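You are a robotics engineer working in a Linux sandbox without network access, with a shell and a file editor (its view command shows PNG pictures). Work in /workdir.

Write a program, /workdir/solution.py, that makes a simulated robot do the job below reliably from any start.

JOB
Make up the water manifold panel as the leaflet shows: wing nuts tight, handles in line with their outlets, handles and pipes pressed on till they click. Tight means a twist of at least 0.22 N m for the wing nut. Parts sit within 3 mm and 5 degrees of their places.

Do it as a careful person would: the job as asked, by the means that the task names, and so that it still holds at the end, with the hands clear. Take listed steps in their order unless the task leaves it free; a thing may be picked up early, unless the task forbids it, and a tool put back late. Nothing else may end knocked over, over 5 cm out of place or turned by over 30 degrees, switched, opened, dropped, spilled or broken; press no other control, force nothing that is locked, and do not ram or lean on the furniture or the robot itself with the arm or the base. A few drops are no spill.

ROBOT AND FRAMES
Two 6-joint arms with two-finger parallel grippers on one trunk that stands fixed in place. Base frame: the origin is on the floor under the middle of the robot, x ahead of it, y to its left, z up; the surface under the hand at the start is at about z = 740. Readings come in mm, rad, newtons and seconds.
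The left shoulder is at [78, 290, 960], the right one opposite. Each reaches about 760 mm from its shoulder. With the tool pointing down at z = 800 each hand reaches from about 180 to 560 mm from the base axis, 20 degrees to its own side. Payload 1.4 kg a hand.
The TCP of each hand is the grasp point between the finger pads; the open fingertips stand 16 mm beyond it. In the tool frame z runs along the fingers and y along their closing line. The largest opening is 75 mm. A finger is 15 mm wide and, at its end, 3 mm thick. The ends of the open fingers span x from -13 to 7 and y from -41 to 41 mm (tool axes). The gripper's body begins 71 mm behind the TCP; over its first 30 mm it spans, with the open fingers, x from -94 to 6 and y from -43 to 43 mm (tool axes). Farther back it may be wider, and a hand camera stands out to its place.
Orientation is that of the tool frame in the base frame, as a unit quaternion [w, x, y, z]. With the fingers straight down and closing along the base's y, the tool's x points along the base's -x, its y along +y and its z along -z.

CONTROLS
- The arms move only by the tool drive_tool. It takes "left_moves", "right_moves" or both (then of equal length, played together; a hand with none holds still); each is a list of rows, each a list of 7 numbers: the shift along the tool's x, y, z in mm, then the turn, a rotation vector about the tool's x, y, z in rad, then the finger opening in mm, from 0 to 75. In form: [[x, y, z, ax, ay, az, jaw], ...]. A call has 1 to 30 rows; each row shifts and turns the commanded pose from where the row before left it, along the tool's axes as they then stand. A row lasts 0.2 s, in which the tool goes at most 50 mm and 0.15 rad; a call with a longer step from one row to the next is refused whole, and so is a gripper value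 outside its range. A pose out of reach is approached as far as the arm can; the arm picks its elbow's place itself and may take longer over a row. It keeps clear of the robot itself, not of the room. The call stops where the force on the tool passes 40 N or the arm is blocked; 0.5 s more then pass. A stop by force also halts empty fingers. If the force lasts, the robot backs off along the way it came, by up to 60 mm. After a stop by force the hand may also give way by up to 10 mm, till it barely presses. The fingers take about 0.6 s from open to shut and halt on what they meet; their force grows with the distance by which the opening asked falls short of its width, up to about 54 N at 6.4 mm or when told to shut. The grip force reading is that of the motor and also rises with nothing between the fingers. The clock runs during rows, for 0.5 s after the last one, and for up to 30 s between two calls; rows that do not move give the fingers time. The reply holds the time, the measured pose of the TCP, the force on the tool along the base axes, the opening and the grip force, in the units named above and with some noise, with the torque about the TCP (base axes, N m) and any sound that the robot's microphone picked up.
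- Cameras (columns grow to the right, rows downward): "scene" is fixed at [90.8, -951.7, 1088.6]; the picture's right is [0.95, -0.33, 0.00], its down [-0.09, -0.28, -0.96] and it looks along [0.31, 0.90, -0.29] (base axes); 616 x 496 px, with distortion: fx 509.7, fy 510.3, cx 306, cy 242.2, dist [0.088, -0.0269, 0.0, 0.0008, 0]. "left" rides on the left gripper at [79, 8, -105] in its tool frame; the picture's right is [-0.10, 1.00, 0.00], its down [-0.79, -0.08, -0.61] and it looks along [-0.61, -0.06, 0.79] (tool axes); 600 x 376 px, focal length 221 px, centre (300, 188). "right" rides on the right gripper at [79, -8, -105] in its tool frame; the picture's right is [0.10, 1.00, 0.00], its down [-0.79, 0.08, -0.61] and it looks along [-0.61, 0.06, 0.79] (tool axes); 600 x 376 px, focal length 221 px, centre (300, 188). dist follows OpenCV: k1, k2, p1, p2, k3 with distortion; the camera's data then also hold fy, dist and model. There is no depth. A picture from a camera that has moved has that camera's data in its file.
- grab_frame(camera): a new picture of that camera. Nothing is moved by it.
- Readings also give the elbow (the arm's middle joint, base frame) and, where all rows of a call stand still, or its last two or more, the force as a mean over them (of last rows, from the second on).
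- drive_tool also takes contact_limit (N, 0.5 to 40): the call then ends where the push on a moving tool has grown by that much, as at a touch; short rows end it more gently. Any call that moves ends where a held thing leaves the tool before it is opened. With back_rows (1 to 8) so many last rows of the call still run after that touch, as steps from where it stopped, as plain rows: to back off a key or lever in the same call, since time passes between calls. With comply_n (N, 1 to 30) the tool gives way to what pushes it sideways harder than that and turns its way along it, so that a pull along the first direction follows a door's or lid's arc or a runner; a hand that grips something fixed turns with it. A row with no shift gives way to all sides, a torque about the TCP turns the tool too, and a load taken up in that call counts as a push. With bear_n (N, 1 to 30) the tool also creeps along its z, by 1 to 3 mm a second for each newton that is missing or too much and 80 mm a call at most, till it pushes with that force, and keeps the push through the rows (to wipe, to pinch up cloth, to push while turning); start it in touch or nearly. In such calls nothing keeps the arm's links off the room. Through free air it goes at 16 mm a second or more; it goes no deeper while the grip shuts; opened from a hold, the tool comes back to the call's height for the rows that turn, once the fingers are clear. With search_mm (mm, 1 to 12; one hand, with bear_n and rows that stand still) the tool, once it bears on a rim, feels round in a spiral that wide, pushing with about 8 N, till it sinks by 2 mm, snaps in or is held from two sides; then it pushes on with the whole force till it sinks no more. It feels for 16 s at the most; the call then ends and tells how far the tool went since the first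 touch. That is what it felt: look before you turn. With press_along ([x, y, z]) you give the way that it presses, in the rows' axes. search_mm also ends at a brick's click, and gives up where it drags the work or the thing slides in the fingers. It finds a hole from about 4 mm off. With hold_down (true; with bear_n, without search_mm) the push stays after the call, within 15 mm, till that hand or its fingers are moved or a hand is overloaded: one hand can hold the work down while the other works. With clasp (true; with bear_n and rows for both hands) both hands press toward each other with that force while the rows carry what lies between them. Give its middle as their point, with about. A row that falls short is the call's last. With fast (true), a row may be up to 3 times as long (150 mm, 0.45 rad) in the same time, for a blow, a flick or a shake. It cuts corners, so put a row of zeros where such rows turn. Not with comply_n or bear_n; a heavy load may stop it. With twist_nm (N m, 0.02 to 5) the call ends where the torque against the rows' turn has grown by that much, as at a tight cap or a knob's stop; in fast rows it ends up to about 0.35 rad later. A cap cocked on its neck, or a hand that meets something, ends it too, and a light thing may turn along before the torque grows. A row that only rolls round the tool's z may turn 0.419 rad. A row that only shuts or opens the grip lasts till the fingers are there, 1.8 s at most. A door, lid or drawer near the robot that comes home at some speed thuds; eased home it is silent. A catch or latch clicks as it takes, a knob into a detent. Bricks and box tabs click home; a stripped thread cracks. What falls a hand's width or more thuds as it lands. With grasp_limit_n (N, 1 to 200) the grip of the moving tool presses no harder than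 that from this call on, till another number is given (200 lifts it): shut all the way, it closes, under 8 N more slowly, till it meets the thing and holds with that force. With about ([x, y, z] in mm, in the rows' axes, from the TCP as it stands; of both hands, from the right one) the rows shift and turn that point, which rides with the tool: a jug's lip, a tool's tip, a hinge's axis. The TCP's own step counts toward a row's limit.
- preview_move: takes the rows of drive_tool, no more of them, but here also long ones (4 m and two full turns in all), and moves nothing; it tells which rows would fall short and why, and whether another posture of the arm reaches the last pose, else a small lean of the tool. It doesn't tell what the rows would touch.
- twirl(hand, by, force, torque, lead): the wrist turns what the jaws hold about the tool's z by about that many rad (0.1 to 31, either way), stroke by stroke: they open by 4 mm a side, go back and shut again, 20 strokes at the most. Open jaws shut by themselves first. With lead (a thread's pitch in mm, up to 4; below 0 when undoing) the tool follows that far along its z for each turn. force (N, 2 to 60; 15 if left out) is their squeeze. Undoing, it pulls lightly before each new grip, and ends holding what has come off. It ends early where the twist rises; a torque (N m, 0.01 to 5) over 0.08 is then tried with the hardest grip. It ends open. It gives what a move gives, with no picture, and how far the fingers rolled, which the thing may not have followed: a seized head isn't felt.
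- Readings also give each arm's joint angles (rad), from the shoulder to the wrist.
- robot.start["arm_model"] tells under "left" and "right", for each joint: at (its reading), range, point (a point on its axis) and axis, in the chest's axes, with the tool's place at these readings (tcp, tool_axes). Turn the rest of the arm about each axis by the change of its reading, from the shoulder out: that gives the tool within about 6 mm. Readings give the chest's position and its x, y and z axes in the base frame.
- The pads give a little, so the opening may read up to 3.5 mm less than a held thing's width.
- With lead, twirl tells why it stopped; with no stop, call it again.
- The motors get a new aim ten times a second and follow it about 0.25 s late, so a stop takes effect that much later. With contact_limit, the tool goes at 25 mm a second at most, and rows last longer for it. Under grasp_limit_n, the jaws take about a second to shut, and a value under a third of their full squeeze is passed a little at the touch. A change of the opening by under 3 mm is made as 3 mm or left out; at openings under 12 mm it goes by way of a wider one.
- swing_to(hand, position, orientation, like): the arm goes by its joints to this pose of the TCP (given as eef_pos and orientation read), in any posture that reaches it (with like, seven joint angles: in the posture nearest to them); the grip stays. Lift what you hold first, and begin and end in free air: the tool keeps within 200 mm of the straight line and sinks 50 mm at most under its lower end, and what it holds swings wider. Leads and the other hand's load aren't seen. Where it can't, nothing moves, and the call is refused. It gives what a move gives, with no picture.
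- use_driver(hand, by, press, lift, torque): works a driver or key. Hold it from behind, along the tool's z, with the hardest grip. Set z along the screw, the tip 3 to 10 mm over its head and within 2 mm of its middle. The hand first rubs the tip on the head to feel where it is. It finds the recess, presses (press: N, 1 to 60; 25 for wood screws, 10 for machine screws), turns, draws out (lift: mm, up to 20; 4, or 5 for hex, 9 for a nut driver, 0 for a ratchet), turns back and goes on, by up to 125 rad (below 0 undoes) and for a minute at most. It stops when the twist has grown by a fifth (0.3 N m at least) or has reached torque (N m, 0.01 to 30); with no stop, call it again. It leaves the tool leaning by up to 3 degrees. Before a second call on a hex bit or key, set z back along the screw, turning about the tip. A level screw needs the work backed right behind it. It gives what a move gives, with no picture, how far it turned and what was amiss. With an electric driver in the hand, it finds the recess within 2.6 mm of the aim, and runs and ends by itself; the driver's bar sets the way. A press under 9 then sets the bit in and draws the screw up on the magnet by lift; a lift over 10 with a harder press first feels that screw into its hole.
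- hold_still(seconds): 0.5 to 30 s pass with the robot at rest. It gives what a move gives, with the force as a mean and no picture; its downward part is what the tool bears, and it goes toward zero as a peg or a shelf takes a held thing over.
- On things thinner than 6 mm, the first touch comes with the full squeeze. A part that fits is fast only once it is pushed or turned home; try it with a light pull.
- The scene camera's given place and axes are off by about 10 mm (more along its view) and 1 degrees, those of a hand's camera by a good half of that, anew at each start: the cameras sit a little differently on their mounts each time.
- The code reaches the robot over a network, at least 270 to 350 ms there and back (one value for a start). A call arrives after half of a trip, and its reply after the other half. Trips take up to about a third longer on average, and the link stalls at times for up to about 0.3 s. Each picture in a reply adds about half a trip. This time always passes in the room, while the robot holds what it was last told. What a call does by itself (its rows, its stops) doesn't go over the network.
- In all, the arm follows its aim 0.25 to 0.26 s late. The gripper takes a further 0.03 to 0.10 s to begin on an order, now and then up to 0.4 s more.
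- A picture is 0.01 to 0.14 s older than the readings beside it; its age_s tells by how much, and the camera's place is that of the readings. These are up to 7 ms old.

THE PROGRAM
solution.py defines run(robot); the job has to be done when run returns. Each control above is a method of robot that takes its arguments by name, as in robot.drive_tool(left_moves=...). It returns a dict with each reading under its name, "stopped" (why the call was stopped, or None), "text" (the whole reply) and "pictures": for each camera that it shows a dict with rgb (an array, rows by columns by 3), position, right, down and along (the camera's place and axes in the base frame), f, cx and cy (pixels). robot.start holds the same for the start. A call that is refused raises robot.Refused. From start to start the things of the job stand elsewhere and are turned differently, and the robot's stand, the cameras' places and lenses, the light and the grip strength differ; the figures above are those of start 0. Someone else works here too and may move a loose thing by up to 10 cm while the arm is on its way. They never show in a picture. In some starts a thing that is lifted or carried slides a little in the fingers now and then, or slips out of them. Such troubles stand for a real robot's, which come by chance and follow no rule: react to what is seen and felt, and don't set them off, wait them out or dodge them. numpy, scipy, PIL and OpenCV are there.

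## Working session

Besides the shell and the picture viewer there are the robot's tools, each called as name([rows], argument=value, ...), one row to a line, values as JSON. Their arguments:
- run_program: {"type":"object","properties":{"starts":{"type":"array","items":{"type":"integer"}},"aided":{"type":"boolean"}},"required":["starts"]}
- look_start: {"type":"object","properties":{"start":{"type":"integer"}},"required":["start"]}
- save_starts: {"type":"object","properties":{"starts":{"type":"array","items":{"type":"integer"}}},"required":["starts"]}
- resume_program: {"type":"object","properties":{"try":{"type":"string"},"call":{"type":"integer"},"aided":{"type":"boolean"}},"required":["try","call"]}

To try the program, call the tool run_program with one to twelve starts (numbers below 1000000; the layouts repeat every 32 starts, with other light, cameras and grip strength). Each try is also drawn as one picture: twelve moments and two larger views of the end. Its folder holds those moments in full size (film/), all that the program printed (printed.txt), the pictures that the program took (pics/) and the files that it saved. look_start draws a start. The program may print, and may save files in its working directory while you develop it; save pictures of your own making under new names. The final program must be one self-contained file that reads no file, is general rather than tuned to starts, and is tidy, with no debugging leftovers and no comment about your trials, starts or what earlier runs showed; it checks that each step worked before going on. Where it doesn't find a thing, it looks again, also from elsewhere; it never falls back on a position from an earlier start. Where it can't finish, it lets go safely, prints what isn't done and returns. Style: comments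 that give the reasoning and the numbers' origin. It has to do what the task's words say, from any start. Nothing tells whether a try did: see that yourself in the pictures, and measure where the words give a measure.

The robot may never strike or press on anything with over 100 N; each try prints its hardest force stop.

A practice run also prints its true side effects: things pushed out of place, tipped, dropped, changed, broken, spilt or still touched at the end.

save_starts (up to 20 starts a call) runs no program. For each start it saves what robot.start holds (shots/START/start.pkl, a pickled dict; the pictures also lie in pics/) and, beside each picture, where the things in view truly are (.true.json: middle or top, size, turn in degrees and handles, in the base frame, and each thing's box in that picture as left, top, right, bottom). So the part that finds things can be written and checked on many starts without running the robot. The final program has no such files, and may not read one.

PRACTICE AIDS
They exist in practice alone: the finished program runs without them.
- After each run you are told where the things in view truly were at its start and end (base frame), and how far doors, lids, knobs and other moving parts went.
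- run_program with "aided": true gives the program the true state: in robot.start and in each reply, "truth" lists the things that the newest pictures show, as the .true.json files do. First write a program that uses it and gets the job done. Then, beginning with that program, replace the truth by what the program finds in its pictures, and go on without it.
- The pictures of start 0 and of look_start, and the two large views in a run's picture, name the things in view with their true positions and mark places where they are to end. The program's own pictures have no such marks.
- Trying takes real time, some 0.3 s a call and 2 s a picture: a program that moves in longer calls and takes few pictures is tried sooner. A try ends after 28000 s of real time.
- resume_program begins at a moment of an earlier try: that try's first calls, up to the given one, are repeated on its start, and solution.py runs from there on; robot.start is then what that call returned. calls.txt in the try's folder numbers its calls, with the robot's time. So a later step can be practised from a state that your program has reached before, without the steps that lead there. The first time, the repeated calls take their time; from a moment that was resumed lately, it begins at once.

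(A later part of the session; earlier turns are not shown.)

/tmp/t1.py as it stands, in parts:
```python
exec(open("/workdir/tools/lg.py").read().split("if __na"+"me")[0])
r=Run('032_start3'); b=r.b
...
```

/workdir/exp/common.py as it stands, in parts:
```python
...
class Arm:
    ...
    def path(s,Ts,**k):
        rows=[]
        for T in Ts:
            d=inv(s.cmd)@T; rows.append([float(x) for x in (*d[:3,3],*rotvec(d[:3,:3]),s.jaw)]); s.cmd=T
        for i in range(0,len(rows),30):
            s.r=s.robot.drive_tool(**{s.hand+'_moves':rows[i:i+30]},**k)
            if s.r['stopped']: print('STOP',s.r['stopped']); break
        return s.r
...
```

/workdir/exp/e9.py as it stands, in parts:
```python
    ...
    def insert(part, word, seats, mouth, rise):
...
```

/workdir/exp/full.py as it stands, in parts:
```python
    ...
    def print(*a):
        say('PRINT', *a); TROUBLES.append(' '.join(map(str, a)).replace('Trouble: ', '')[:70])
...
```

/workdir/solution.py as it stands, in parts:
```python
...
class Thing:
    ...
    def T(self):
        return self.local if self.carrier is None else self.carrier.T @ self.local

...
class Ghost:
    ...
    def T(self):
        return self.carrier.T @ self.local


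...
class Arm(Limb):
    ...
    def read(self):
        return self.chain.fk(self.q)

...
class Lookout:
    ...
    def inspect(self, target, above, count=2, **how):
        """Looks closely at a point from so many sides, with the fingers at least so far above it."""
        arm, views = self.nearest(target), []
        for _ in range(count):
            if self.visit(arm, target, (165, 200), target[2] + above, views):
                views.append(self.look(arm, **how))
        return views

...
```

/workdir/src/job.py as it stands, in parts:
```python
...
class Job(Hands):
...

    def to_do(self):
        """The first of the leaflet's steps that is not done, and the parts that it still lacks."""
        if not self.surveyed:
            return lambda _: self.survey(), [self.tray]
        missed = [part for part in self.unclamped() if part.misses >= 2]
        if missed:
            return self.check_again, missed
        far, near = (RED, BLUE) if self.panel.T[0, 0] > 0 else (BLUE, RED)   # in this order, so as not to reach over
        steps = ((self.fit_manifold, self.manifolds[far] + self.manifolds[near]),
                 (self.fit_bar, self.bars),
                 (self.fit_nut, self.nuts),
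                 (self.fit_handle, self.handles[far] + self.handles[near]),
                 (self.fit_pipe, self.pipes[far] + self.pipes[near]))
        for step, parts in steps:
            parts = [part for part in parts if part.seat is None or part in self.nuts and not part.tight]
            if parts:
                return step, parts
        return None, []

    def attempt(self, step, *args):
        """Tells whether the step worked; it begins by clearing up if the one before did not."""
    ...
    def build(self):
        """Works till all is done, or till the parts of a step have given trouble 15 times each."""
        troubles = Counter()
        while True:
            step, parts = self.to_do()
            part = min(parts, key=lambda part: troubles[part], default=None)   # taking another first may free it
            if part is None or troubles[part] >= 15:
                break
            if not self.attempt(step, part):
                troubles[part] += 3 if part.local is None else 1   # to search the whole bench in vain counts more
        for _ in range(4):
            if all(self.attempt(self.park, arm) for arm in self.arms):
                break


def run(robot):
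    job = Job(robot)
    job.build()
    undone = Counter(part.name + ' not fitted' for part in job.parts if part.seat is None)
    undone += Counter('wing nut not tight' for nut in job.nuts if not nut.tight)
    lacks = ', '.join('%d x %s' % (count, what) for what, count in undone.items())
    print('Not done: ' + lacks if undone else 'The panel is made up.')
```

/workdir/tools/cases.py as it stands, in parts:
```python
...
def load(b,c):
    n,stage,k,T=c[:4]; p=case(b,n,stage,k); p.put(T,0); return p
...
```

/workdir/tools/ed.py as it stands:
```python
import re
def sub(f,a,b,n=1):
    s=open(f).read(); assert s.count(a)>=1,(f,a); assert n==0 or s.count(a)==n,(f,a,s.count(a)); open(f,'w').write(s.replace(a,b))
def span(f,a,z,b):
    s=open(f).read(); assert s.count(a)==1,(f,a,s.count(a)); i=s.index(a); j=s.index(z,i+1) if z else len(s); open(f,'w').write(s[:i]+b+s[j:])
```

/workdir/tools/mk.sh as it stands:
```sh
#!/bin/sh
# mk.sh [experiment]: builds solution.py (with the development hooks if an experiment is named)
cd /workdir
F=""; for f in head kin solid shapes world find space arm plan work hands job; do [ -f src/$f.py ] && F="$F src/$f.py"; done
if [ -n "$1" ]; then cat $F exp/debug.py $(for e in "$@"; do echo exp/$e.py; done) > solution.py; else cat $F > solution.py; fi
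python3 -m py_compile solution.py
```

```bash
cd /workdir; cat > /tmp/e1.py <<'EOF'
import sys; sys.path.insert(0,'/workdir/tools')
from ed import *
s=open('src/head.py').read()
doc='''"""Makes up the water manifold panel in the leaflet's order: manifolds, clamp bars, wing nuts, handles, pipes.

The readings are some millimetres and degrees off, and the parts fit to about one millimetre, so
nothing is aimed by the readings alone. All things are modelled as solids, and one Kalman filter
holds their poses together with each arm's errors. Each picture of a hand's camera corrects both by
matching the models' edges, which puts a held part and its seat into one frame just before they meet.

A part that lies the wrong way is set down and gripped anew till a hand can seat it. Each step is
checked by a picture, a click or the twist; one that fails raises Trouble, and the program then
empties the hands, looks again and takes the step up anew. Units are mm, rad, N and kg.
"""
'''
open('src/head.py','w').write(doc+s)
s=open('src/kin.py').read()
open('src/kin.py','w').write('\n\n# ---------------------------------------------------------------- frames and kinematics\n\n'+s.lstrip('\n'))
sub('src/job.py','''        for _ in range(4):
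            if all(self.attempt(self.park, arm)''','''        if step is None:
            self.attempt(self.look_over)
        for _ in range(4):
            if all(self.attempt(self.park, arm)''')
sub('src/job.py','''    def to_do(self):
''','''    def look_over(self):
        """A last look from two sides. What has clicked can't be taken off again, so a miss is only reported."""
        for part in self.parts:
            part.misses = 0
        self.inspect(self.panel.T[:3, 3], 160)

    def to_do(self):
''')
sub('src/job.py','''    undone += Counter('wing nut not tight' for nut in job.nuts if not nut.tight)
''','''    undone += Counter(part.name + ' gone from its seat' for part in job.parts
                      if part.seat is not None and part.misses >= 2)
    undone += Counter('wing nut not tight' for nut in job.nuts if not nut.tight)
''')
EOF
python3 /tmp/e1.py; sh tools/mk.sh; head -32 solution.py; cat exp/debug.py; cat /tmp/t1.py
```

```text
"""Makes up the water manifold panel in the leaflet's order: manifolds, clamp bars, wing nuts, handles, pipes.

The readings are some millimetres and degrees off, and the parts fit to about one millimetre, so
nothing is aimed by the readings alone. All things are modelled as solids, and one Kalman filter
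holds their poses together with each arm's errors. Each picture of a hand's camera corrects both by
matching the models' edges, which puts a held part and its seat into one frame just before they meet.

A part that lies the wrong way is set down and gripped anew till a hand can seat it. Each step is
checked by a picture, a click or the twist; one that fails raises Trouble, and the program then
empties the hands, looks again and takes the step up anew. Units are mm, rad, N and kg.
"""
from collections import Counter
from contextlib import suppress

import cv2
import numpy as np
from numpy.linalg import inv
from scipy.linalg import block_diag
from scipy.ndimage import gaussian_filter1d, maximum_filter1d
from scipy.spatial import ConvexHull
from scipy.spatial.distance import cdist
from scipy.spatial.transform import Rotation as Rot

DICE = np.random.default_rng(1)   # for the searches that go by random trials


# ---------------------------------------------------------------- frames and kinematics

def unit(v):
    v = np.asarray(v, float)
    return v / np.linalg.norm(v, axis=-1, keepdims=True)


# ---- development only
import pickle, time, os, sys, traceback, copy
np.set_printoptions(suppress=True, linewidth=200, precision=2)
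LOG = dict(views=[], calls=[]); T0 = time.time(); NCALL = [0]; VERBOSE = [0]; START = [None]; BENCH = [None]
def say(*a):
    s = '[%d %.0fs] ' % (NCALL[0], time.time() - T0) + ' '.join(str(x) for x in a)
    open('trace.txt', 'a').write(s + '\n')
def err(A, B):
    return np.r_[A[:3, 3] - B[:3, 3], np.degrees(rotvec(A[:3, :3] @ B[:3, :3].T))].round(1)
class Spy:
    def __init__(s, r): s.r = r; s.start = r.start; s.Refused = r.Refused; s.truth = r.start.get('truth')
    def __getattr__(s, n):
        f = getattr(s.r, n)
        def g(**k):
            NCALL[0] += 1; out = f(**k)
            if out.get('truth'): s.truth = out['truth']
            LOG['calls'].append((NCALL[0], n, k, {a: b for a, b in out.items() if a not in ('pictures', 'text')}))
            if n != 'grab_frame':
                h = k.get('hand') or ('left' if 'left_moves' in k else 'right')
                extra = [l for l in out['text'].split('\n') if not l.startswith(('time', 'left', 'right', 'chest', 'stopped')) and 'so far' not in l]
                if VERBOSE[0] or out['stopped'] or extra:
                    say('   ', len(k.get(h + '_moves', [])), {a: b for a, b in k.items() if 'moves' not in a}, out.get(h + '_eef_pos'), 'F', out.get(h + '_mean force', out.get(h + '_force')), 'M', out.get(h + '_ft_torque'), 'o', out.get(h + '_opening'), (out['stopped'] or '')[:80], extra or '')
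            return out
        return g
def state(b):
    m = b.world.members
    return dict(P=b.world.P.copy(), m=[{k: (('ref', m.index(v)) if any(v is x for x in m) else v) for k, v in t.__dict__.items()
        if k in ('local', 'carrier', 'error', 'q', 'q_seen', 'load', 'balance', 'aim', 'jaw', 'held', 'mount', 'seat', 'opening', 'way', 'width', 'baulks', 'stops', 'presses', 'home', 'trim', 'misses', 'tight', 'stalls', 'twists', 'peaks')} for t in m], leaflet=b.leaflet.local.copy())
def restore(b, s):
    if 'leaflet' in s: b.leaflet.local = s['leaflet']
    m = b.world.members; b.world.P = s['P'].copy() if 'P' in s else b.world.P
    for t, d in zip(m, s['m']):
        for k, v in d.items():
            if k not in ('opening',): setattr(t, k, m[v[1]] if isinstance(v, tuple) and len(v) and isinstance(v[0], str) and v[0] == 'ref' else v)
        if 'opening' in d: t.set(t.q, d['opening'])
def mark(b, name):
    say('MARK', name); pickle.dump(dict(state(b), call=NCALL[0], start=START[0]), open('mark_%s.pkl' % name, 'wb'))
def short(t): return ''.join(w[:3] for w in t.name.split()[:2])
def hook(cls, name):
    def deco(g):
        f = getattr(cls, name); setattr(cls, name, lambda s, *a, **k: g(f, s, *a, **k))
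    return deco
def log_view(b, v):
    st = state(b); del st['P']; LOG['views'].append(dict(copy.deepcopy(st), call=NCALL[0], hand=v.limb.hand, report={b.world.members.index(t): r for t, r in v.report.items()})); v.index = len(LOG['views']) - 1
def hooks():
    @hook(Lookout, '__init__')
    def _(f, b, robot): f(b, robot); BENCH[0] = b
    @hook(View, 'anchor')
    def _(f, v, thing):
        f(v, thing); b = BENCH[0]; log_view(b, v); arm = v.limb
        say(' look', v.index, arm.hand[0], ' '.join('%s %.2f' % (short(t), q) for t, (q, n) in v.report.items() if n > 25 and (q < .45 and t.name != 'fingers' or t is arm.held or t is b.panel or t is WATCH[0])), *[f(b, arm) for f in NOTE])
    @hook(Lookout, 'look')
    def _(f, b, arm, watch=None, *a, **k): WATCH[0] = watch; return f(b, arm, watch, *a, **k)
    @hook(Search, 'share')
    def _(f, s, T):
        q = f(s, T); say(' search', s.kind.name, s.point.round(), '->', carry(T, s.kind.shape.middle[None])[0].round(), 'tilt %.0f' % np.degrees(np.arccos(T[2, 2].clip(-1, 1))), '%.2f' % q); return q
    for name in MORE: name()
WATCH = [None]; MORE = []; NOTE = []
def dump(): LOG['start'] = START[0]; pickle.dump(LOG, open('log.pkl', 'wb'))
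RUN = run
def run(robot):
    r = Spy(robot); START[0] = robot.start; hooks()
    try: experiment(r)
    except Exception: print(traceback.format_exc()[-300:]); say(traceback.format_exc())
    dump(); print('calls', NCALL[0], 'secs', round(time.time() - T0), 'cpu', round(time.process_time()))
def resumed(robot, path, cls):
    s = pickle.load(open(path, 'rb')); now = robot.start; robot.start = START[0] = s['start']; b = cls(robot); restore(b, s); NCALL[0] = s['call']; b.surveyed = True
    return b
def truth(b, word, near):
    c = [t for t in b.robot.truth or [] if word in t['name']]
    if not c: return None
    t = min(c, key=lambda t: np.linalg.norm(np.array(t['centre']) - near)); return t['centre'], t['yaw'], t['tilt']
exec(open("/workdir/tools/lg.py").read().split("if __na"+"me")[0])
r=Run('032_start3'); b=r.b
V=[(lambda v:(b.world.even_out(v),v)[1])(r.view(i)) for i in (323,324)]
b.surveyed=True
p=[p for p in b.handles[RED] if p.seat is None][0]; print(p.middle,p.home is not None)
pt=p.middle; p.local=None
for _ in range(3):
    s,T,l=b.recognise(p,V,pt,8+p.shape.radius/4); print(s,l,carry(T,p.shape.middle[None]).round(),T[:3,:3].round(1).tolist())
for f in b.finds(p,V,1): print(f[0],carry(f[1],p.shape.middle[None]).round())
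b.accept(p,s,T,l)
m,=b.manifolds[RED]
seats=[seat_at(SEAT_X+STEM_X,50,SEAT_Z+STEM_FOOT)]
t=time.time(); rt=b.route(p,b.panel.T@np.array(seats),35); print(rt.cost,rt.arm.hand,p.kind.width[rt.way],p.kind.depth[rt.way],np.degrees([lean_of(p.T@rt.pick),lean_of(rt.target@rt.hold)]),rt.goal,rt.settled.round(1),time.time()-t)
# viewpoints for the handle outside the rim
r.view(313); 
for tgt in ([328,-644,749.],carry(b.tray.T,np.array([[0,-412,0.],[-150,-412,0],[150,-412,0]]))):
  for tg in np.reshape(tgt,(-1,3)):
    arm=b.nearest(tg); rel=b.relief(arm.other.parked); un=[]
    for k in range(2):
        t=time.time(); T=b.viewpoint(arm,tg,rel,(165,200) if tg[2]==749 else (210,260),tg[2]+41 if tg[2]==749 else b.HIGH-20,un)
        if T is None: print(tg,None); continue
        s=unit((T@arm.lens)[:3,3]-tg); un.append(s); print(tg.round(),(s@b.tray.T[:3,:3]).round(2),'%.2f'%(time.time()-t))
```

```bash
cd /workdir; mkdir -p bak/ctx20a; cp src/*.py bak/ctx20a/; OMP_NUM_THREADS=1 timeout 300 python3 /tmp/t1.py 2>&1 | tail -20; sh tools/mk.sh full
```

```text
[314.79  -5.54 764.05] True
0.6378502762166406 False [[317.  -3. 773.]] [[0.0, -0.8, 0.6], [0.0, 0.6, 0.8], [-1.0, 0.0, 0.0]]
0.6371111592620063 False [[317.  -3. 774.]] [[0.0, -0.8, 0.6], [0.0, 0.6, 0.8], [-1.0, 0.0, 0.0]]
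0.6378984270759627 False [[317.  -3. 774.]] [[0.0, -0.8, 0.6], [0.0, 0.6, 0.8], [-1.0, 0.0, 0.0]]
0.6392481504004717 [[317.  -4. 774.]]
9.735381674968224 left 16.0 7 [20.   52.24] None [[  0.   -1.    0.  314. ]
 [  1.    0.    0.   46.3]
 [  0.    0.    1.  754.1]
 [  0.    0.    0.    1. ]] 3.794588565826416
[ 328. -644.  749.] [0.25 0.21 0.94] 0.13
[ 328. -644.  749.] [-0.43  0.2   0.88] 0.11
[ 413. -643.  754.] [-0.11  0.38  0.92] 0.06
[ 413. -643.  754.] [-0.66 -0.05  0.75] 0.07
[ 263. -648.  754.] [0.15 0.43 0.89] 0.08
[ 263. -648.  754.] [-0.51  0.3   0.81] 0.08
[ 563. -639.  754.] [-0.17  0.4   0.9 ] 0.06
[ 563. -639.  754.] [-0.54 -0.19  0.82] 0.06
```

run_program(starts=[1,9,11,12], aided=true)

```text
start 1: the program ran to its end; ended at 2781 s after 1332 calls; force stops 0; side effects: none; picture: runs/034_start1/film.png
truly, at the start (base frame, mm): manifold panel middle [499.0, -229.0, 796.0], turned -89.0 degrees; hot manifold middle [544.0, -452.0, 779.0], turned -179.0 degrees; clamp bar middle [533.0, -544.0, 760.0], turned -89.0 degrees; cold manifold middle [537.0, -6.0, 779.0], turned 1.0 degrees; clamp bar middle [433.0, 100.0, 760.0], turned 1.0 degrees; wing nut middle [441.0, -555.0, 761.0], turned -127.0 degrees; red valve handle middle [355.0, -420.0, 763.0], turned 156.0 degrees; red pipe stub middle [629.0, -573.0, 799.0], turned -89.0 degrees; red valve handle middle [318.0, -339.0, 748.0], turned 156.0 degrees; red pipe stub middle [569.0, -573.0, 799.0], turned -89.0 degrees; red valve handle middle [397.0, -493.0, 763.0], turned -163.0 degrees; red pipe stub middle [509.0, -574.0, 799.0], turned -89.0 degrees; wing nut middle [370.0, 124.0, 764.0], turned -89.0 degrees; blue valve handle middle [323.0, -62.0, 748.0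], turned 23.0 degrees; blue pipe stub middle [620.0, 117.0, 799.0], turned -89.0 degrees; blue valve handle middle [368.0, 4.0, 763.0], turned -89.0 degrees
truly, at the end (base frame, mm): manifold panel middle [500.0, -228.0, 796.0], turned -89.0 degrees; hot manifold middle [566.0, -222.0, 803.0], turned -89.0 degrees; clamp bar middle [499.0, -136.0, 818.0], turned -90.0 degrees; cold manifold middle [434.0, -223.0, 803.0], turned 91.0 degrees; clamp bar middle [501.0, -320.0, 818.0], turned -89.0 degrees; wing nut middle [501.0, -320.0, 834.0], turned 94.0 degrees; red valve handle middle [568.0, -278.0, 820.0], turned 91.0 degrees; red pipe stub middle [608.0, -177.0, 854.0], turned -29.0 degrees; red valve handle middle [567.0, -178.0, 820.0], turned 91.0 degrees; red pipe stub middle [608.0, -227.0, 854.0], turned -45.0 degrees; red valve handle middle [567.0, -228.0, 820.0], turned -89.0 degrees; red pipe stub middle [609.0, -277.0, 854.0], turned -59.0 degrees; wing nut middle [499.0, -136.0, 834.0], turned -134.0 degrees; blue valve handle middle [432.0, -179.0, 820.0], turned -89.0 degrees; blue pipe stub middle [392.0, -230.0, 854.0], turned -159.0 degrees; blue valve handle middle [433.0, -229.0, 820.0], turned -89.0 degrees
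1 troubles: the blue handle lies otherwise than I planned for; The panel is made up.

start 9: the program ran to its end; ended at 3093 s after 1498 calls; force stops 0; side effects: none; picture: runs/034_start9/film.png
truly, at the start (base frame, mm): manifold panel middle [504.0, -108.0, 796.0], turned -88.0 degrees; hot manifold middle [552.0, -329.0, 779.0], turned -178.0 degrees; clamp bar middle [453.0, -440.0, 760.0], turned 2.0 degrees; cold manifold middle [537.0, 116.0, 779.0], turned 2.0 degrees; clamp bar middle [431.0, 220.0, 760.0], turned 2.0 degrees; wing nut middle [390.0, -467.0, 764.0], turned -88.0 degrees; red valve handle middle [324.0, -238.0, 748.0], turned -139.0 degrees; red pipe stub middle [640.0, -448.0, 799.0], turned -88.0 degrees; red valve handle middle [357.0, -333.0, 763.0], turned 38.0 degrees; red pipe stub middle [580.0, -450.0, 799.0], turned -88.0 degrees; red valve handle middle [509.0, -488.0, 763.0], turned -89.0 degrees; red pipe stub middle [520.0, -452.0, 799.0], turned -88.0 degrees; wing nut middle [391.0, 228.0, 761.0], turned 116.0 degrees; blue valve handle middle [370.0, 68.0, 763.0], turned -88.0 degrees; blue pipe stub middle [617.0, 241.0, 799.0], turned -88.0 degrees; blue valve handle middle [334.0, 115.0, 763.0], turned -59.0 degrees
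truly, at the end (base frame, mm): manifold panel middle [504.0, -107.0, 796.0], turned -88.0 degrees; hot manifold middle [570.0, -98.0, 803.0], turned -88.0 degrees; clamp bar middle [507.0, -199.0, 818.0], turned 92.0 degrees; cold manifold middle [439.0, -102.0, 803.0], turned 92.0 degrees; wing nut middle [507.0, -199.0, 834.0], turned 105.0 degrees; red valve handle middle [570.0, -54.0, 820.0], turned 91.0 degrees; red pipe stub middle [611.0, -53.0, 854.0], turned -32.0 degrees; red valve handle middle [573.0, -154.0, 820.0], turned 92.0 degrees; red pipe stub middle [612.0, -103.0, 854.0], turned -39.0 degrees; red valve handle middle [571.0, -104.0, 820.0], turned 92.0 degrees; red pipe stub middle [613.0, -153.0, 854.0], turned -26.0 degrees; blue valve handle middle [438.0, -108.0, 820.0], turned -88.0 degrees; blue pipe stub middle [398.0, -159.0, 854.0], turned -119.0 degrees; blue valve handle middle [439.0, -158.0, 820.0], turned -88.0 degrees; blue pipe stub middle [397.0, -109.0, 854.0], turned -131.0 degrees; blue valve handle middle [437.0, -58.0, 820.0], turned -88.0 degrees
1 troubles: the clamp bar has turned in the fingers too far to be put in place; The panel is made up.

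start 11: the program ran to its end; ended at 3046 s after 1439 calls; force stops 0; side effects: none; picture: runs/034_start11/film.png
truly, at the start (base frame, mm): manifold panel middle [489.0, -181.0, 796.0], turned -90.0 degrees; hot manifold middle [530.0, -404.0, 779.0], turned 180.0 degrees; clamp bar middle [426.0, -511.0, 760.0], turned 0.0 degrees; cold manifold middle [531.0, 41.0, 779.0], turned 0.0 degrees; clamp bar middle [428.0, 149.0, 760.0], turned 0.0 degrees; wing nut middle [312.0, -345.0, 750.0], turned 138.0 degrees; red valve handle middle [377.0, -352.0, 763.0], turned 118.0 degrees; red pipe stub middle [613.0, -527.0, 799.0], turned -90.0 degrees; red valve handle middle [310.0, -463.0, 748.0], turned -1.0 degrees; red pipe stub middle [553.0, -527.0, 799.0], turned -90.0 degrees; red valve handle middle [365.0, -504.0, 763.0], turned -118.0 degrees; red pipe stub middle [493.0, -526.0, 799.0], turned -90.0 degrees; wing nut middle [365.0, 174.0, 764.0], turned -90.0 degrees; blue valve handle middle [313.0, -82.0, 748.0], turned 102.0 degrees; blue pipe stub middle [615.0, 163.0, 799.0], turned -90.0 degrees; blue valve handle middle [326.0, 50.0, 763.0], turned 52.0 degrees
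truly, at the end (base frame, mm): manifold panel middle [489.0, -181.0, 796.0], turned -90.0 degrees; hot manifold middle [555.0, -175.0, 803.0], turned -90.0 degrees; clamp bar middle [488.0, -273.0, 818.0], turned 90.0 degrees; cold manifold middle [423.0, -174.0, 803.0], turned 90.0 degrees; clamp bar middle [489.0, -88.0, 818.0], turned -90.0 degrees; wing nut middle [489.0, -89.0, 834.0], turned 25.0 degrees; red valve handle middle [556.0, -231.0, 820.0], turned 90.0 degrees; red pipe stub middle [597.0, -131.0, 854.0], turned -41.0 degrees; red valve handle middle [556.0, -131.0, 820.0], turned 90.0 degrees; red pipe stub middle [597.0, -181.0, 854.0], turned -40.0 degrees; red valve handle middle [556.0, -181.0, 820.0], turned -90.0 degrees; red pipe stub middle [597.0, -231.0, 854.0], turned 88.0 degrees; wing nut middle [489.0, -273.0, 834.0], turned 59.0 degrees; blue valve handle middle [422.0, -130.0, 820.0], turned -90.0 degrees; blue pipe stub middle [381.0, -229.0, 854.0], turned -146.0 degrees; blue valve handle middle [422.0, -230.0, 820.0], turned -90.0 degrees
0 troubles: The panel is made up.

start 12: the program ran to its end; ended at 3002 s after 1397 calls; force stops 0; side effects: none; picture: runs/034_start12/film.png
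truly, at the start (base frame, mm): manifold panel middle [509.0, -264.0, 796.0], turned -87.0 degrees; hot manifold middle [560.0, -484.0, 779.0], turned -177.0 degrees; clamp bar middle [468.0, -606.0, 760.0], turned 43.0 degrees; cold manifold middle [540.0, -39.0, 779.0], turned 3.0 degrees; clamp bar middle [432.0, 63.0, 760.0], turned 3.0 degrees; wing nut middle [400.0, -624.0, 764.0], turned -87.0 degrees; red valve handle middle [336.0, -452.0, 748.0], turned 129.0 degrees; red pipe stub middle [649.0, -603.0, 799.0], turned -87.0 degrees; red valve handle middle [392.0, -504.0, 763.0], turned -87.0 degrees; red pipe stub middle [589.0, -605.0, 799.0], turned -87.0 degrees; red valve handle middle [349.0, -593.0, 758.0], turned 106.0 degrees; red pipe stub middle [529.0, -608.0, 799.0], turned -87.0 degrees; wing nut middle [368.0, 85.0, 764.0], turned -87.0 degrees; blue valve handle middle [344.0, -133.0, 763.0], turned 157.0 degrees; blue pipe stub middle [619.0, 87.0, 799.0], turned -87.0 degrees; blue valve handle middle [346.0, -27.0, 763.0], turned 0.0 degrees
truly, at the end (base frame, mm): manifold panel middle [508.0, -263.0, 796.0], turned -88.0 degrees; hot manifold middle [574.0, -252.0, 803.0], turned -88.0 degrees; clamp bar middle [505.0, -170.0, 818.0], turned 92.0 degrees; cold manifold middle [442.0, -260.0, 803.0], turned 93.0 degrees; clamp bar middle [513.0, -354.0, 818.0], turned -84.0 degrees; wing nut middle [504.0, -171.0, 834.0], turned -129.0 degrees; red valve handle middle [578.0, -308.0, 820.0], turned 93.0 degrees; red pipe stub middle [615.0, -206.0, 854.0], turned -49.0 degrees; red valve handle middle [576.0, -258.0, 820.0], turned -87.0 degrees; red pipe stub middle [619.0, -306.0, 854.0], turned -57.0 degrees; red valve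 handle middle [574.0, -208.0, 820.0], turned 92.0 degrees; red pipe stub middle [617.0, -256.0, 854.0], turned -59.0 degrees; wing nut middle [512.0, -355.0, 834.0], turned -159.0 degrees; blue valve handle middle [439.0, -216.0, 820.0], turned 93.0 degrees; blue pipe stub middle [401.0, -268.0, 854.0], turned 167.0 degrees; blue valve handle middle [444.0, -316.0, 820.0], turned -88.0 degrees
0 troubles: The panel is made up.
```

```bash
cd /workdir; cat tools/tr.sh; grep -n "CHECK\|PRINT" runs/034_start12/trace.txt | cut -c1-200; grep -n "STROKE" runs/034_start12/trace.txt | tail -40 | cut -c1-160
```

```text
#!/bin/sh
# tr.sh run from to [width] [grep -v pattern]
awk -v a=$2 -v b=$3 '{n=substr($1,2)+0} n>=a&&n<=b' /workdir/runs/$1/trace.txt | grep -v "${5:-zzzz}" | sed 's/^\[\([0-9]*\) [0-9]*s\] */\1 /; s/  */ /g; s/true-est/te/' | cut -c1-${4:-150}
79:[177 390s] CHECK hot manifold [0.8 0.5 0.1] t0.7 y0.1 true-est [ 0.2  0.8 -1.1] yaw 0 tilt 0
104:[214 481s] CHECK cold manifold [-0.3 -0.7  0.5] t0.7 y-0.0 true-est [ 0.3  0.9 -0.6] yaw 0 tilt 0
141:[265 594s] CHECK clamp bar [ 0.  -0.4  0.2] t1.2 y-0.5 true-est [-0.8  0.4 -0.1] yaw -1 tilt 0
176:[321 717s] CHECK clamp bar [-0.   0.4  0.2] t1.3 y0.1 true-est [ 0.9  0.6 -0.1] yaw 0 tilt 0
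198:[360 789s] CHECK wing nut [-0.2  0.   0.1] t0.6 y1.5 true-est [-0.7 -0.   0. ] yaw -15 tilt 0
263:[570 1434s] CHECK wing nut [-0.4  0.1  0.3] t1.2 y-0.7 true-est [-0.6 -0.1 -0.1] yaw 15 tilt 0
723:[1397 3759s] PRINT The panel is made up.
724:[1397 3759s] PRINT calls 1397 secs 3759 cpu 333
201:[370 827s] STROKE r w15 d8 lean 10 plan 3.24 False z 57.4  1N/0.09
204:[381 863s] STROKE r w15 d8 lean 10 plan 3.24 False z 56.9  6N/0.12
207:[392 901s] STROKE r w15 d8 lean 10 plan 3.24 False z 56.4  8N/0.14
210:[403 935s] STROKE r w15 d8 lean 10 plan 3.24 False z 56.0  5N/0.08
213:[414 972s] STROKE r w15 d8 lean 0 plan 3.24 False z 55.6  7N/0.12
216:[425 1006s] STROKE r w15 d8 lean 0 plan 3.24 False z 55.2  4N/0.16
219:[436 1041s] STROKE r w15 d8 lean 0 plan 3.11 False z 54.9  7N/0.08
222:[447 1076s] STROKE r w15 d8 lean 10 plan 3.11 False z 54.5  0N/0.09
225:[465 1137s] STROKE r w15 d8 lean 0 plan 3.24 False z 54.0  6N/0.09 5N/0.11 11N/0.12 5N/0.12 9N/0.09 7N/0.11 7N/0.08 8N/0.13
229:[484 1200s] STROKE r w15 d8 lean 0 plan 3.11 False z 53.5  11N/0.10 11N/0.09 11N/0.09 3N/0.12 11N/0.09 7N/0.06 3N/0.10 6N/0.03
232:[502 1259s] STROKE r w15 d8 lean 10 plan 3.11 False z 53.1  8N/0.13 11N/0.09 4N/0.11 8N/0.09 4N/0.09 3N/0.12 7N/0.09 10N/0.10
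235:[520 1327s] STROKE r w15 d8 lean 0 plan 3.24 False z 52.6  9N/0.10 11N/0.07 13N/0.10 9N/0.08 8N/0.08 7N/0.11 4N/0.21 6N/0.33
239:[534 1364s] STROKE r w15 d8 lean 10 plan 3.11 True z 52.6  8N/0.47 8N/0.60
266:[580 1467s] STROKE r w15 d8 lean 10 plan 3.24 False z 57.7  5N/0.06
269:[590 1500s] STROKE r w15 d8 lean 10 plan 3.24 False z 57.3  9N/0.06
272:[601 1535s] STROKE r w15 d8 lean 10 plan 3.24 False z 56.9  9N/0.09
275:[612 1568s] STROKE r w15 d8 lean 10 plan 3.24 False z 56.4  8N/0.13
278:[623 1600s] STROKE r w15 d8 lean 10 plan 3.24 False z 55.9  6N/0.12
281:[634 1637s] STROKE r w15 d8 lean 0 plan 3.24 False z 55.5  8N/0.09
284:[645 1679s] STROKE r w15 d8 lean 10 plan 3.11 False z 55.0  9N/0.20
287:[656 1717s] STROKE r w15 d8 lean 0 plan 3.24 False z 54.6  8N/0.09
290:[667 1758s] STROKE r w15 d8 lean 10 plan 3.11 False z 54.1  8N/0.09
293:[685 1835s] STROKE r w15 d8 lean 10 plan 3.11 False z 53.5  9N/0.12 5N/0.12 9N/0.09 8N/0.10 7N/0.15 9N/0.11 9N/0.10 8N/0.10
296:[703 1916s] STROKE r w15 d8 lean 0 plan 3.24 False z 53.0  11N/0.10 5N/0.09 6N/0.07 4N/0.08 10N/0.10 8N/0.09 7N/0.10 7N/0.08
299:[721 1987s] STROKE r w15 d8 lean 10 plan 3.11 False z 52.4  4N/0.11 10N/0.13 9N/0.15 8N/0.13 10N/0.09 4N/0.12 5N/0.27 7N/0.37
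303:[736 2030s] STROKE r w15 d8 lean 0 plan 3.24 True z 52.4  11N/0.48 7N/0.52 13N/0.67
```

View /workdir/runs/034_start12/film.png

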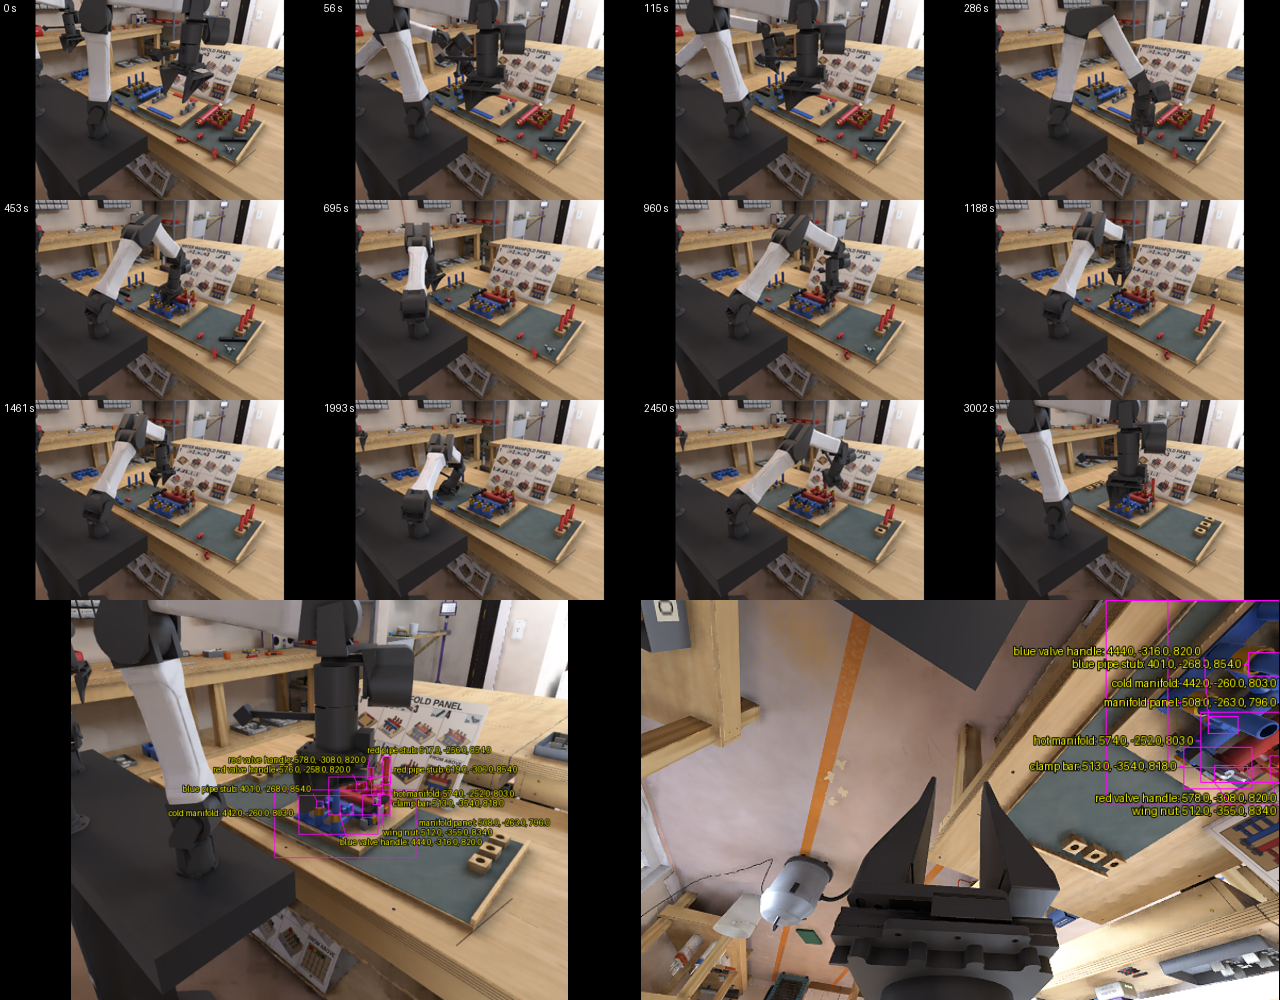

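```bash
cd /workdir; cat > /tmp/by.py <<'EOF'
import pickle,glob,sys,numpy as np
for d in sorted(glob.glob('runs/0[23]*_start*')):
    if int(d[5:8])<28: continue
    try: L=pickle.load(open(d+'/log.pkl','rb'))
    except Exception as e: continue
    P=None; hist={1:[],-1:[]}
    for n,name,k,out in L['calls']:
        T=out.get('truth') or []
        for t in T:
            if 'panel' in t['name']: P=t
        if not any('panel' in t['name'] for t in T): continue
        for t in T:
            if 'clamp' in t['name'] and abs(t['centre'][2]-818)<2:
                a=np.radians(P['yaw']+90); v=np.array(t['centre'][:2])-P['centre'][:2]
                x,y=v@[np.cos(a),np.sin(a)],v@[-np.sin(a),np.cos(a)]
                if abs(x)<5 and abs(abs(y)-92)<5:
                    h=hist[int(np.sign(y))]; e=round((t['yaw']-P['yaw']+90)%180-90,1)
                    if not h or h[-1][1]!=e: h.append((n,e))
    print(d[5:], {k:' '.join('%d:%g'%e for e in h[-7:]) for k,h in hist.items()})
EOF
python3 /tmp/by.py; grep -n "def bar_shape" -A12 src/shapes.py; grep -n "def manifold_shape" -A22 src/shapes.py
```

```text
028_start24 {1: '247:0 765:1 776:0 936:1 975:0', -1: '208:-1 765:0 776:-1 938:0 970:-1 1005:-2'}
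028_start5 {1: '205:0', -1: '311:0 1021:-1'}
028_start6 {1: '188:0 309:1 662:0', -1: '218:0 291:1 387:2 388:1 389:2 704:1'}
028_start8 {1: '215:0 216:2 808:1', -1: '187:0 694:1 736:0 1011:-1'}
029_start19 {1: '226:0', -1: '162:1'}
029_start29 {1: '179:-1 243:0 297:-1 495:0', -1: '207:-1 243:0 345:-1'}
029_start6 {1: '450:-1 451:0', -1: ''}
029_start8 {1: '175:0 457:1 530:0 752:1 753:0 826:1 827:0', -1: '243:0 382:1 383:0 457:2 506:4 530:2 642:3'}
030_start15 {1: '967:4 1003:3 1072:4 1080:3 1385:4 1581:3 1645:4', -1: '1002:1 1003:0 1072:1 1080:0 1385:1 1581:0 1645:1'}
030_start30 {1: '288:0 464:-1 523:4 566:3 612:4 665:2 666:4', -1: '374:0 666:1'}
030_start4 {1: '396:0 574:1 577:2 692:4', -1: ''}
030_start6 {1: '305:0', -1: '340:0'}
031_start30 {1: '272:0 792:1 808:0 887:1 888:0 911:1', -1: '320:0 887:1 888:0'}
031_start37 {1: '244:0', -1: '311:0 714:-1 1069:0'}
031_start4 {1: '335:0 604:4 630:3', -1: '209:0'}
031_start50 {1: '521:0', -1: '466:0'}
032_start3 {1: '442:0', -1: '327:0'}
032_start36 {1: '390:0 640:2 1434:3', -1: '329:0'}
032_start40 {1: '284:0 330:-1 729:0 910:3 911:-2 1664:-1', -1: '222:0'}
032_start55 {1: '365:0 443:1 444:0', -1: '310:0 890:-1 992:0 994:-2'}
033_start10 {1: '273:0 366:-1 624:0', -1: '226:0 366:-1 624:0'}
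033_start31 {1: '207:0 490:-1 492:0 493:-1 580:0 1286:-1 1391:0', -1: '284:0'}
033_start35 {1: '268:0', -1: '223:0'}
033_start7 {1: '355:0 688:-1', -1: '308:0'}
034_start1 {1: '336:-1', -1: '278:0'}
034_start11 {1: '340:0', -1: '268:0'}
034_start12 {1: '317:0', -1: '261:-1 388:0 472:4'}
034_start9 {1: '267:-1 393:0 424:-1', -1: '316:0'}
67:def bar_shape():
68-    return Shape([box(BLACK, -52, 52, -8, 8, 0, 11.8), rod(HOLE, 2, (0, 0), 4, -0.05, 11.85, sides=12)])
69-
70-
71-def pipe_shape(colour):
72-    return Shape([rod(colour, 2, (0, 0), 8, 0, PIPE_LENGTH),
73-                  rod(HOLE, 2, (0, 0), 6, PIPE_LENGTH - 1, PIPE_LENGTH + 0.05)])
74-
75-
76-def tray_shape():
77-    """The mat with its two end rims and the blocks that hold the pipes."""
78-    parts = [box(MAT, -163, 163, -393.5, 393.5, -1.1, 0), box(WOOD, -163.2, 163.2, -400.8, 400.8, -14, -1.1)]
79-    for s in (1, -1):
32:def manifold_shape(colour):
33-    """In the panel's axes when seated; the origin is the middle of the body's axis."""
34-    side = 1 if colour == RED else -1
35-    parts = [rod(colour, 1, (0, 0), 15.2, -103.7, 103.7),
36-             rod(colour, 1, (0, 0), 18.9, 77, 82.4), rod(colour, 1, (0, 0), 18.9, -82.4, -77),
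37-             rod(BRASS, 1, (0, 0), 13.3, 103.7, 122, sides=6, phase=0.5),
38-             rod(BRASS, 1, (0, 0), 12.6, -109.5, -103.7, sides=6, phase=0.5)]
39-    for y in BRANCHES:
40-        stem, socket = (side * STEM_X, y), (side * SOCKET_X, y)
41-        parts += [rod(colour, 0, (y, 0), 10.15, 0, socket[0]),
42-                  rod(colour, 2, socket, 12.1, -18.6, 11), rod(BRASS, 2, socket, 12.1, 11, SOCKET_TOP),
43-                  rod(HOLE, 2, socket, 8.8, SOCKET_TOP - 1, SOCKET_TOP + 0.05),
44-                  rod(BRASS, 2, stem, 9.2, 8, STEM_FOOT), rod(STEEL, 2, stem, 3.6, STEM_FOOT, STEM_TOP, sides=12)]
45-    return Shape(parts)
46-
47-
48-def handle_shape(colour):
49-    """The blades lie along x, 40 by 10 by 12 with all edges bevelled by 1.5; the origin is the mouth of the hole."""
50-    def ring(z, inset):
51-        quarter = [(20 - inset, 3.5 - 0.4 * inset), (18.5 - 0.4 * inset, 5 - inset)]
52-        half = [(x * k, y) for k in (1, -1) for x, y in quarter[::k]]
53-        return [(x * k, y * k, z) for k in (1, -1) for x, y in half]
54-
```

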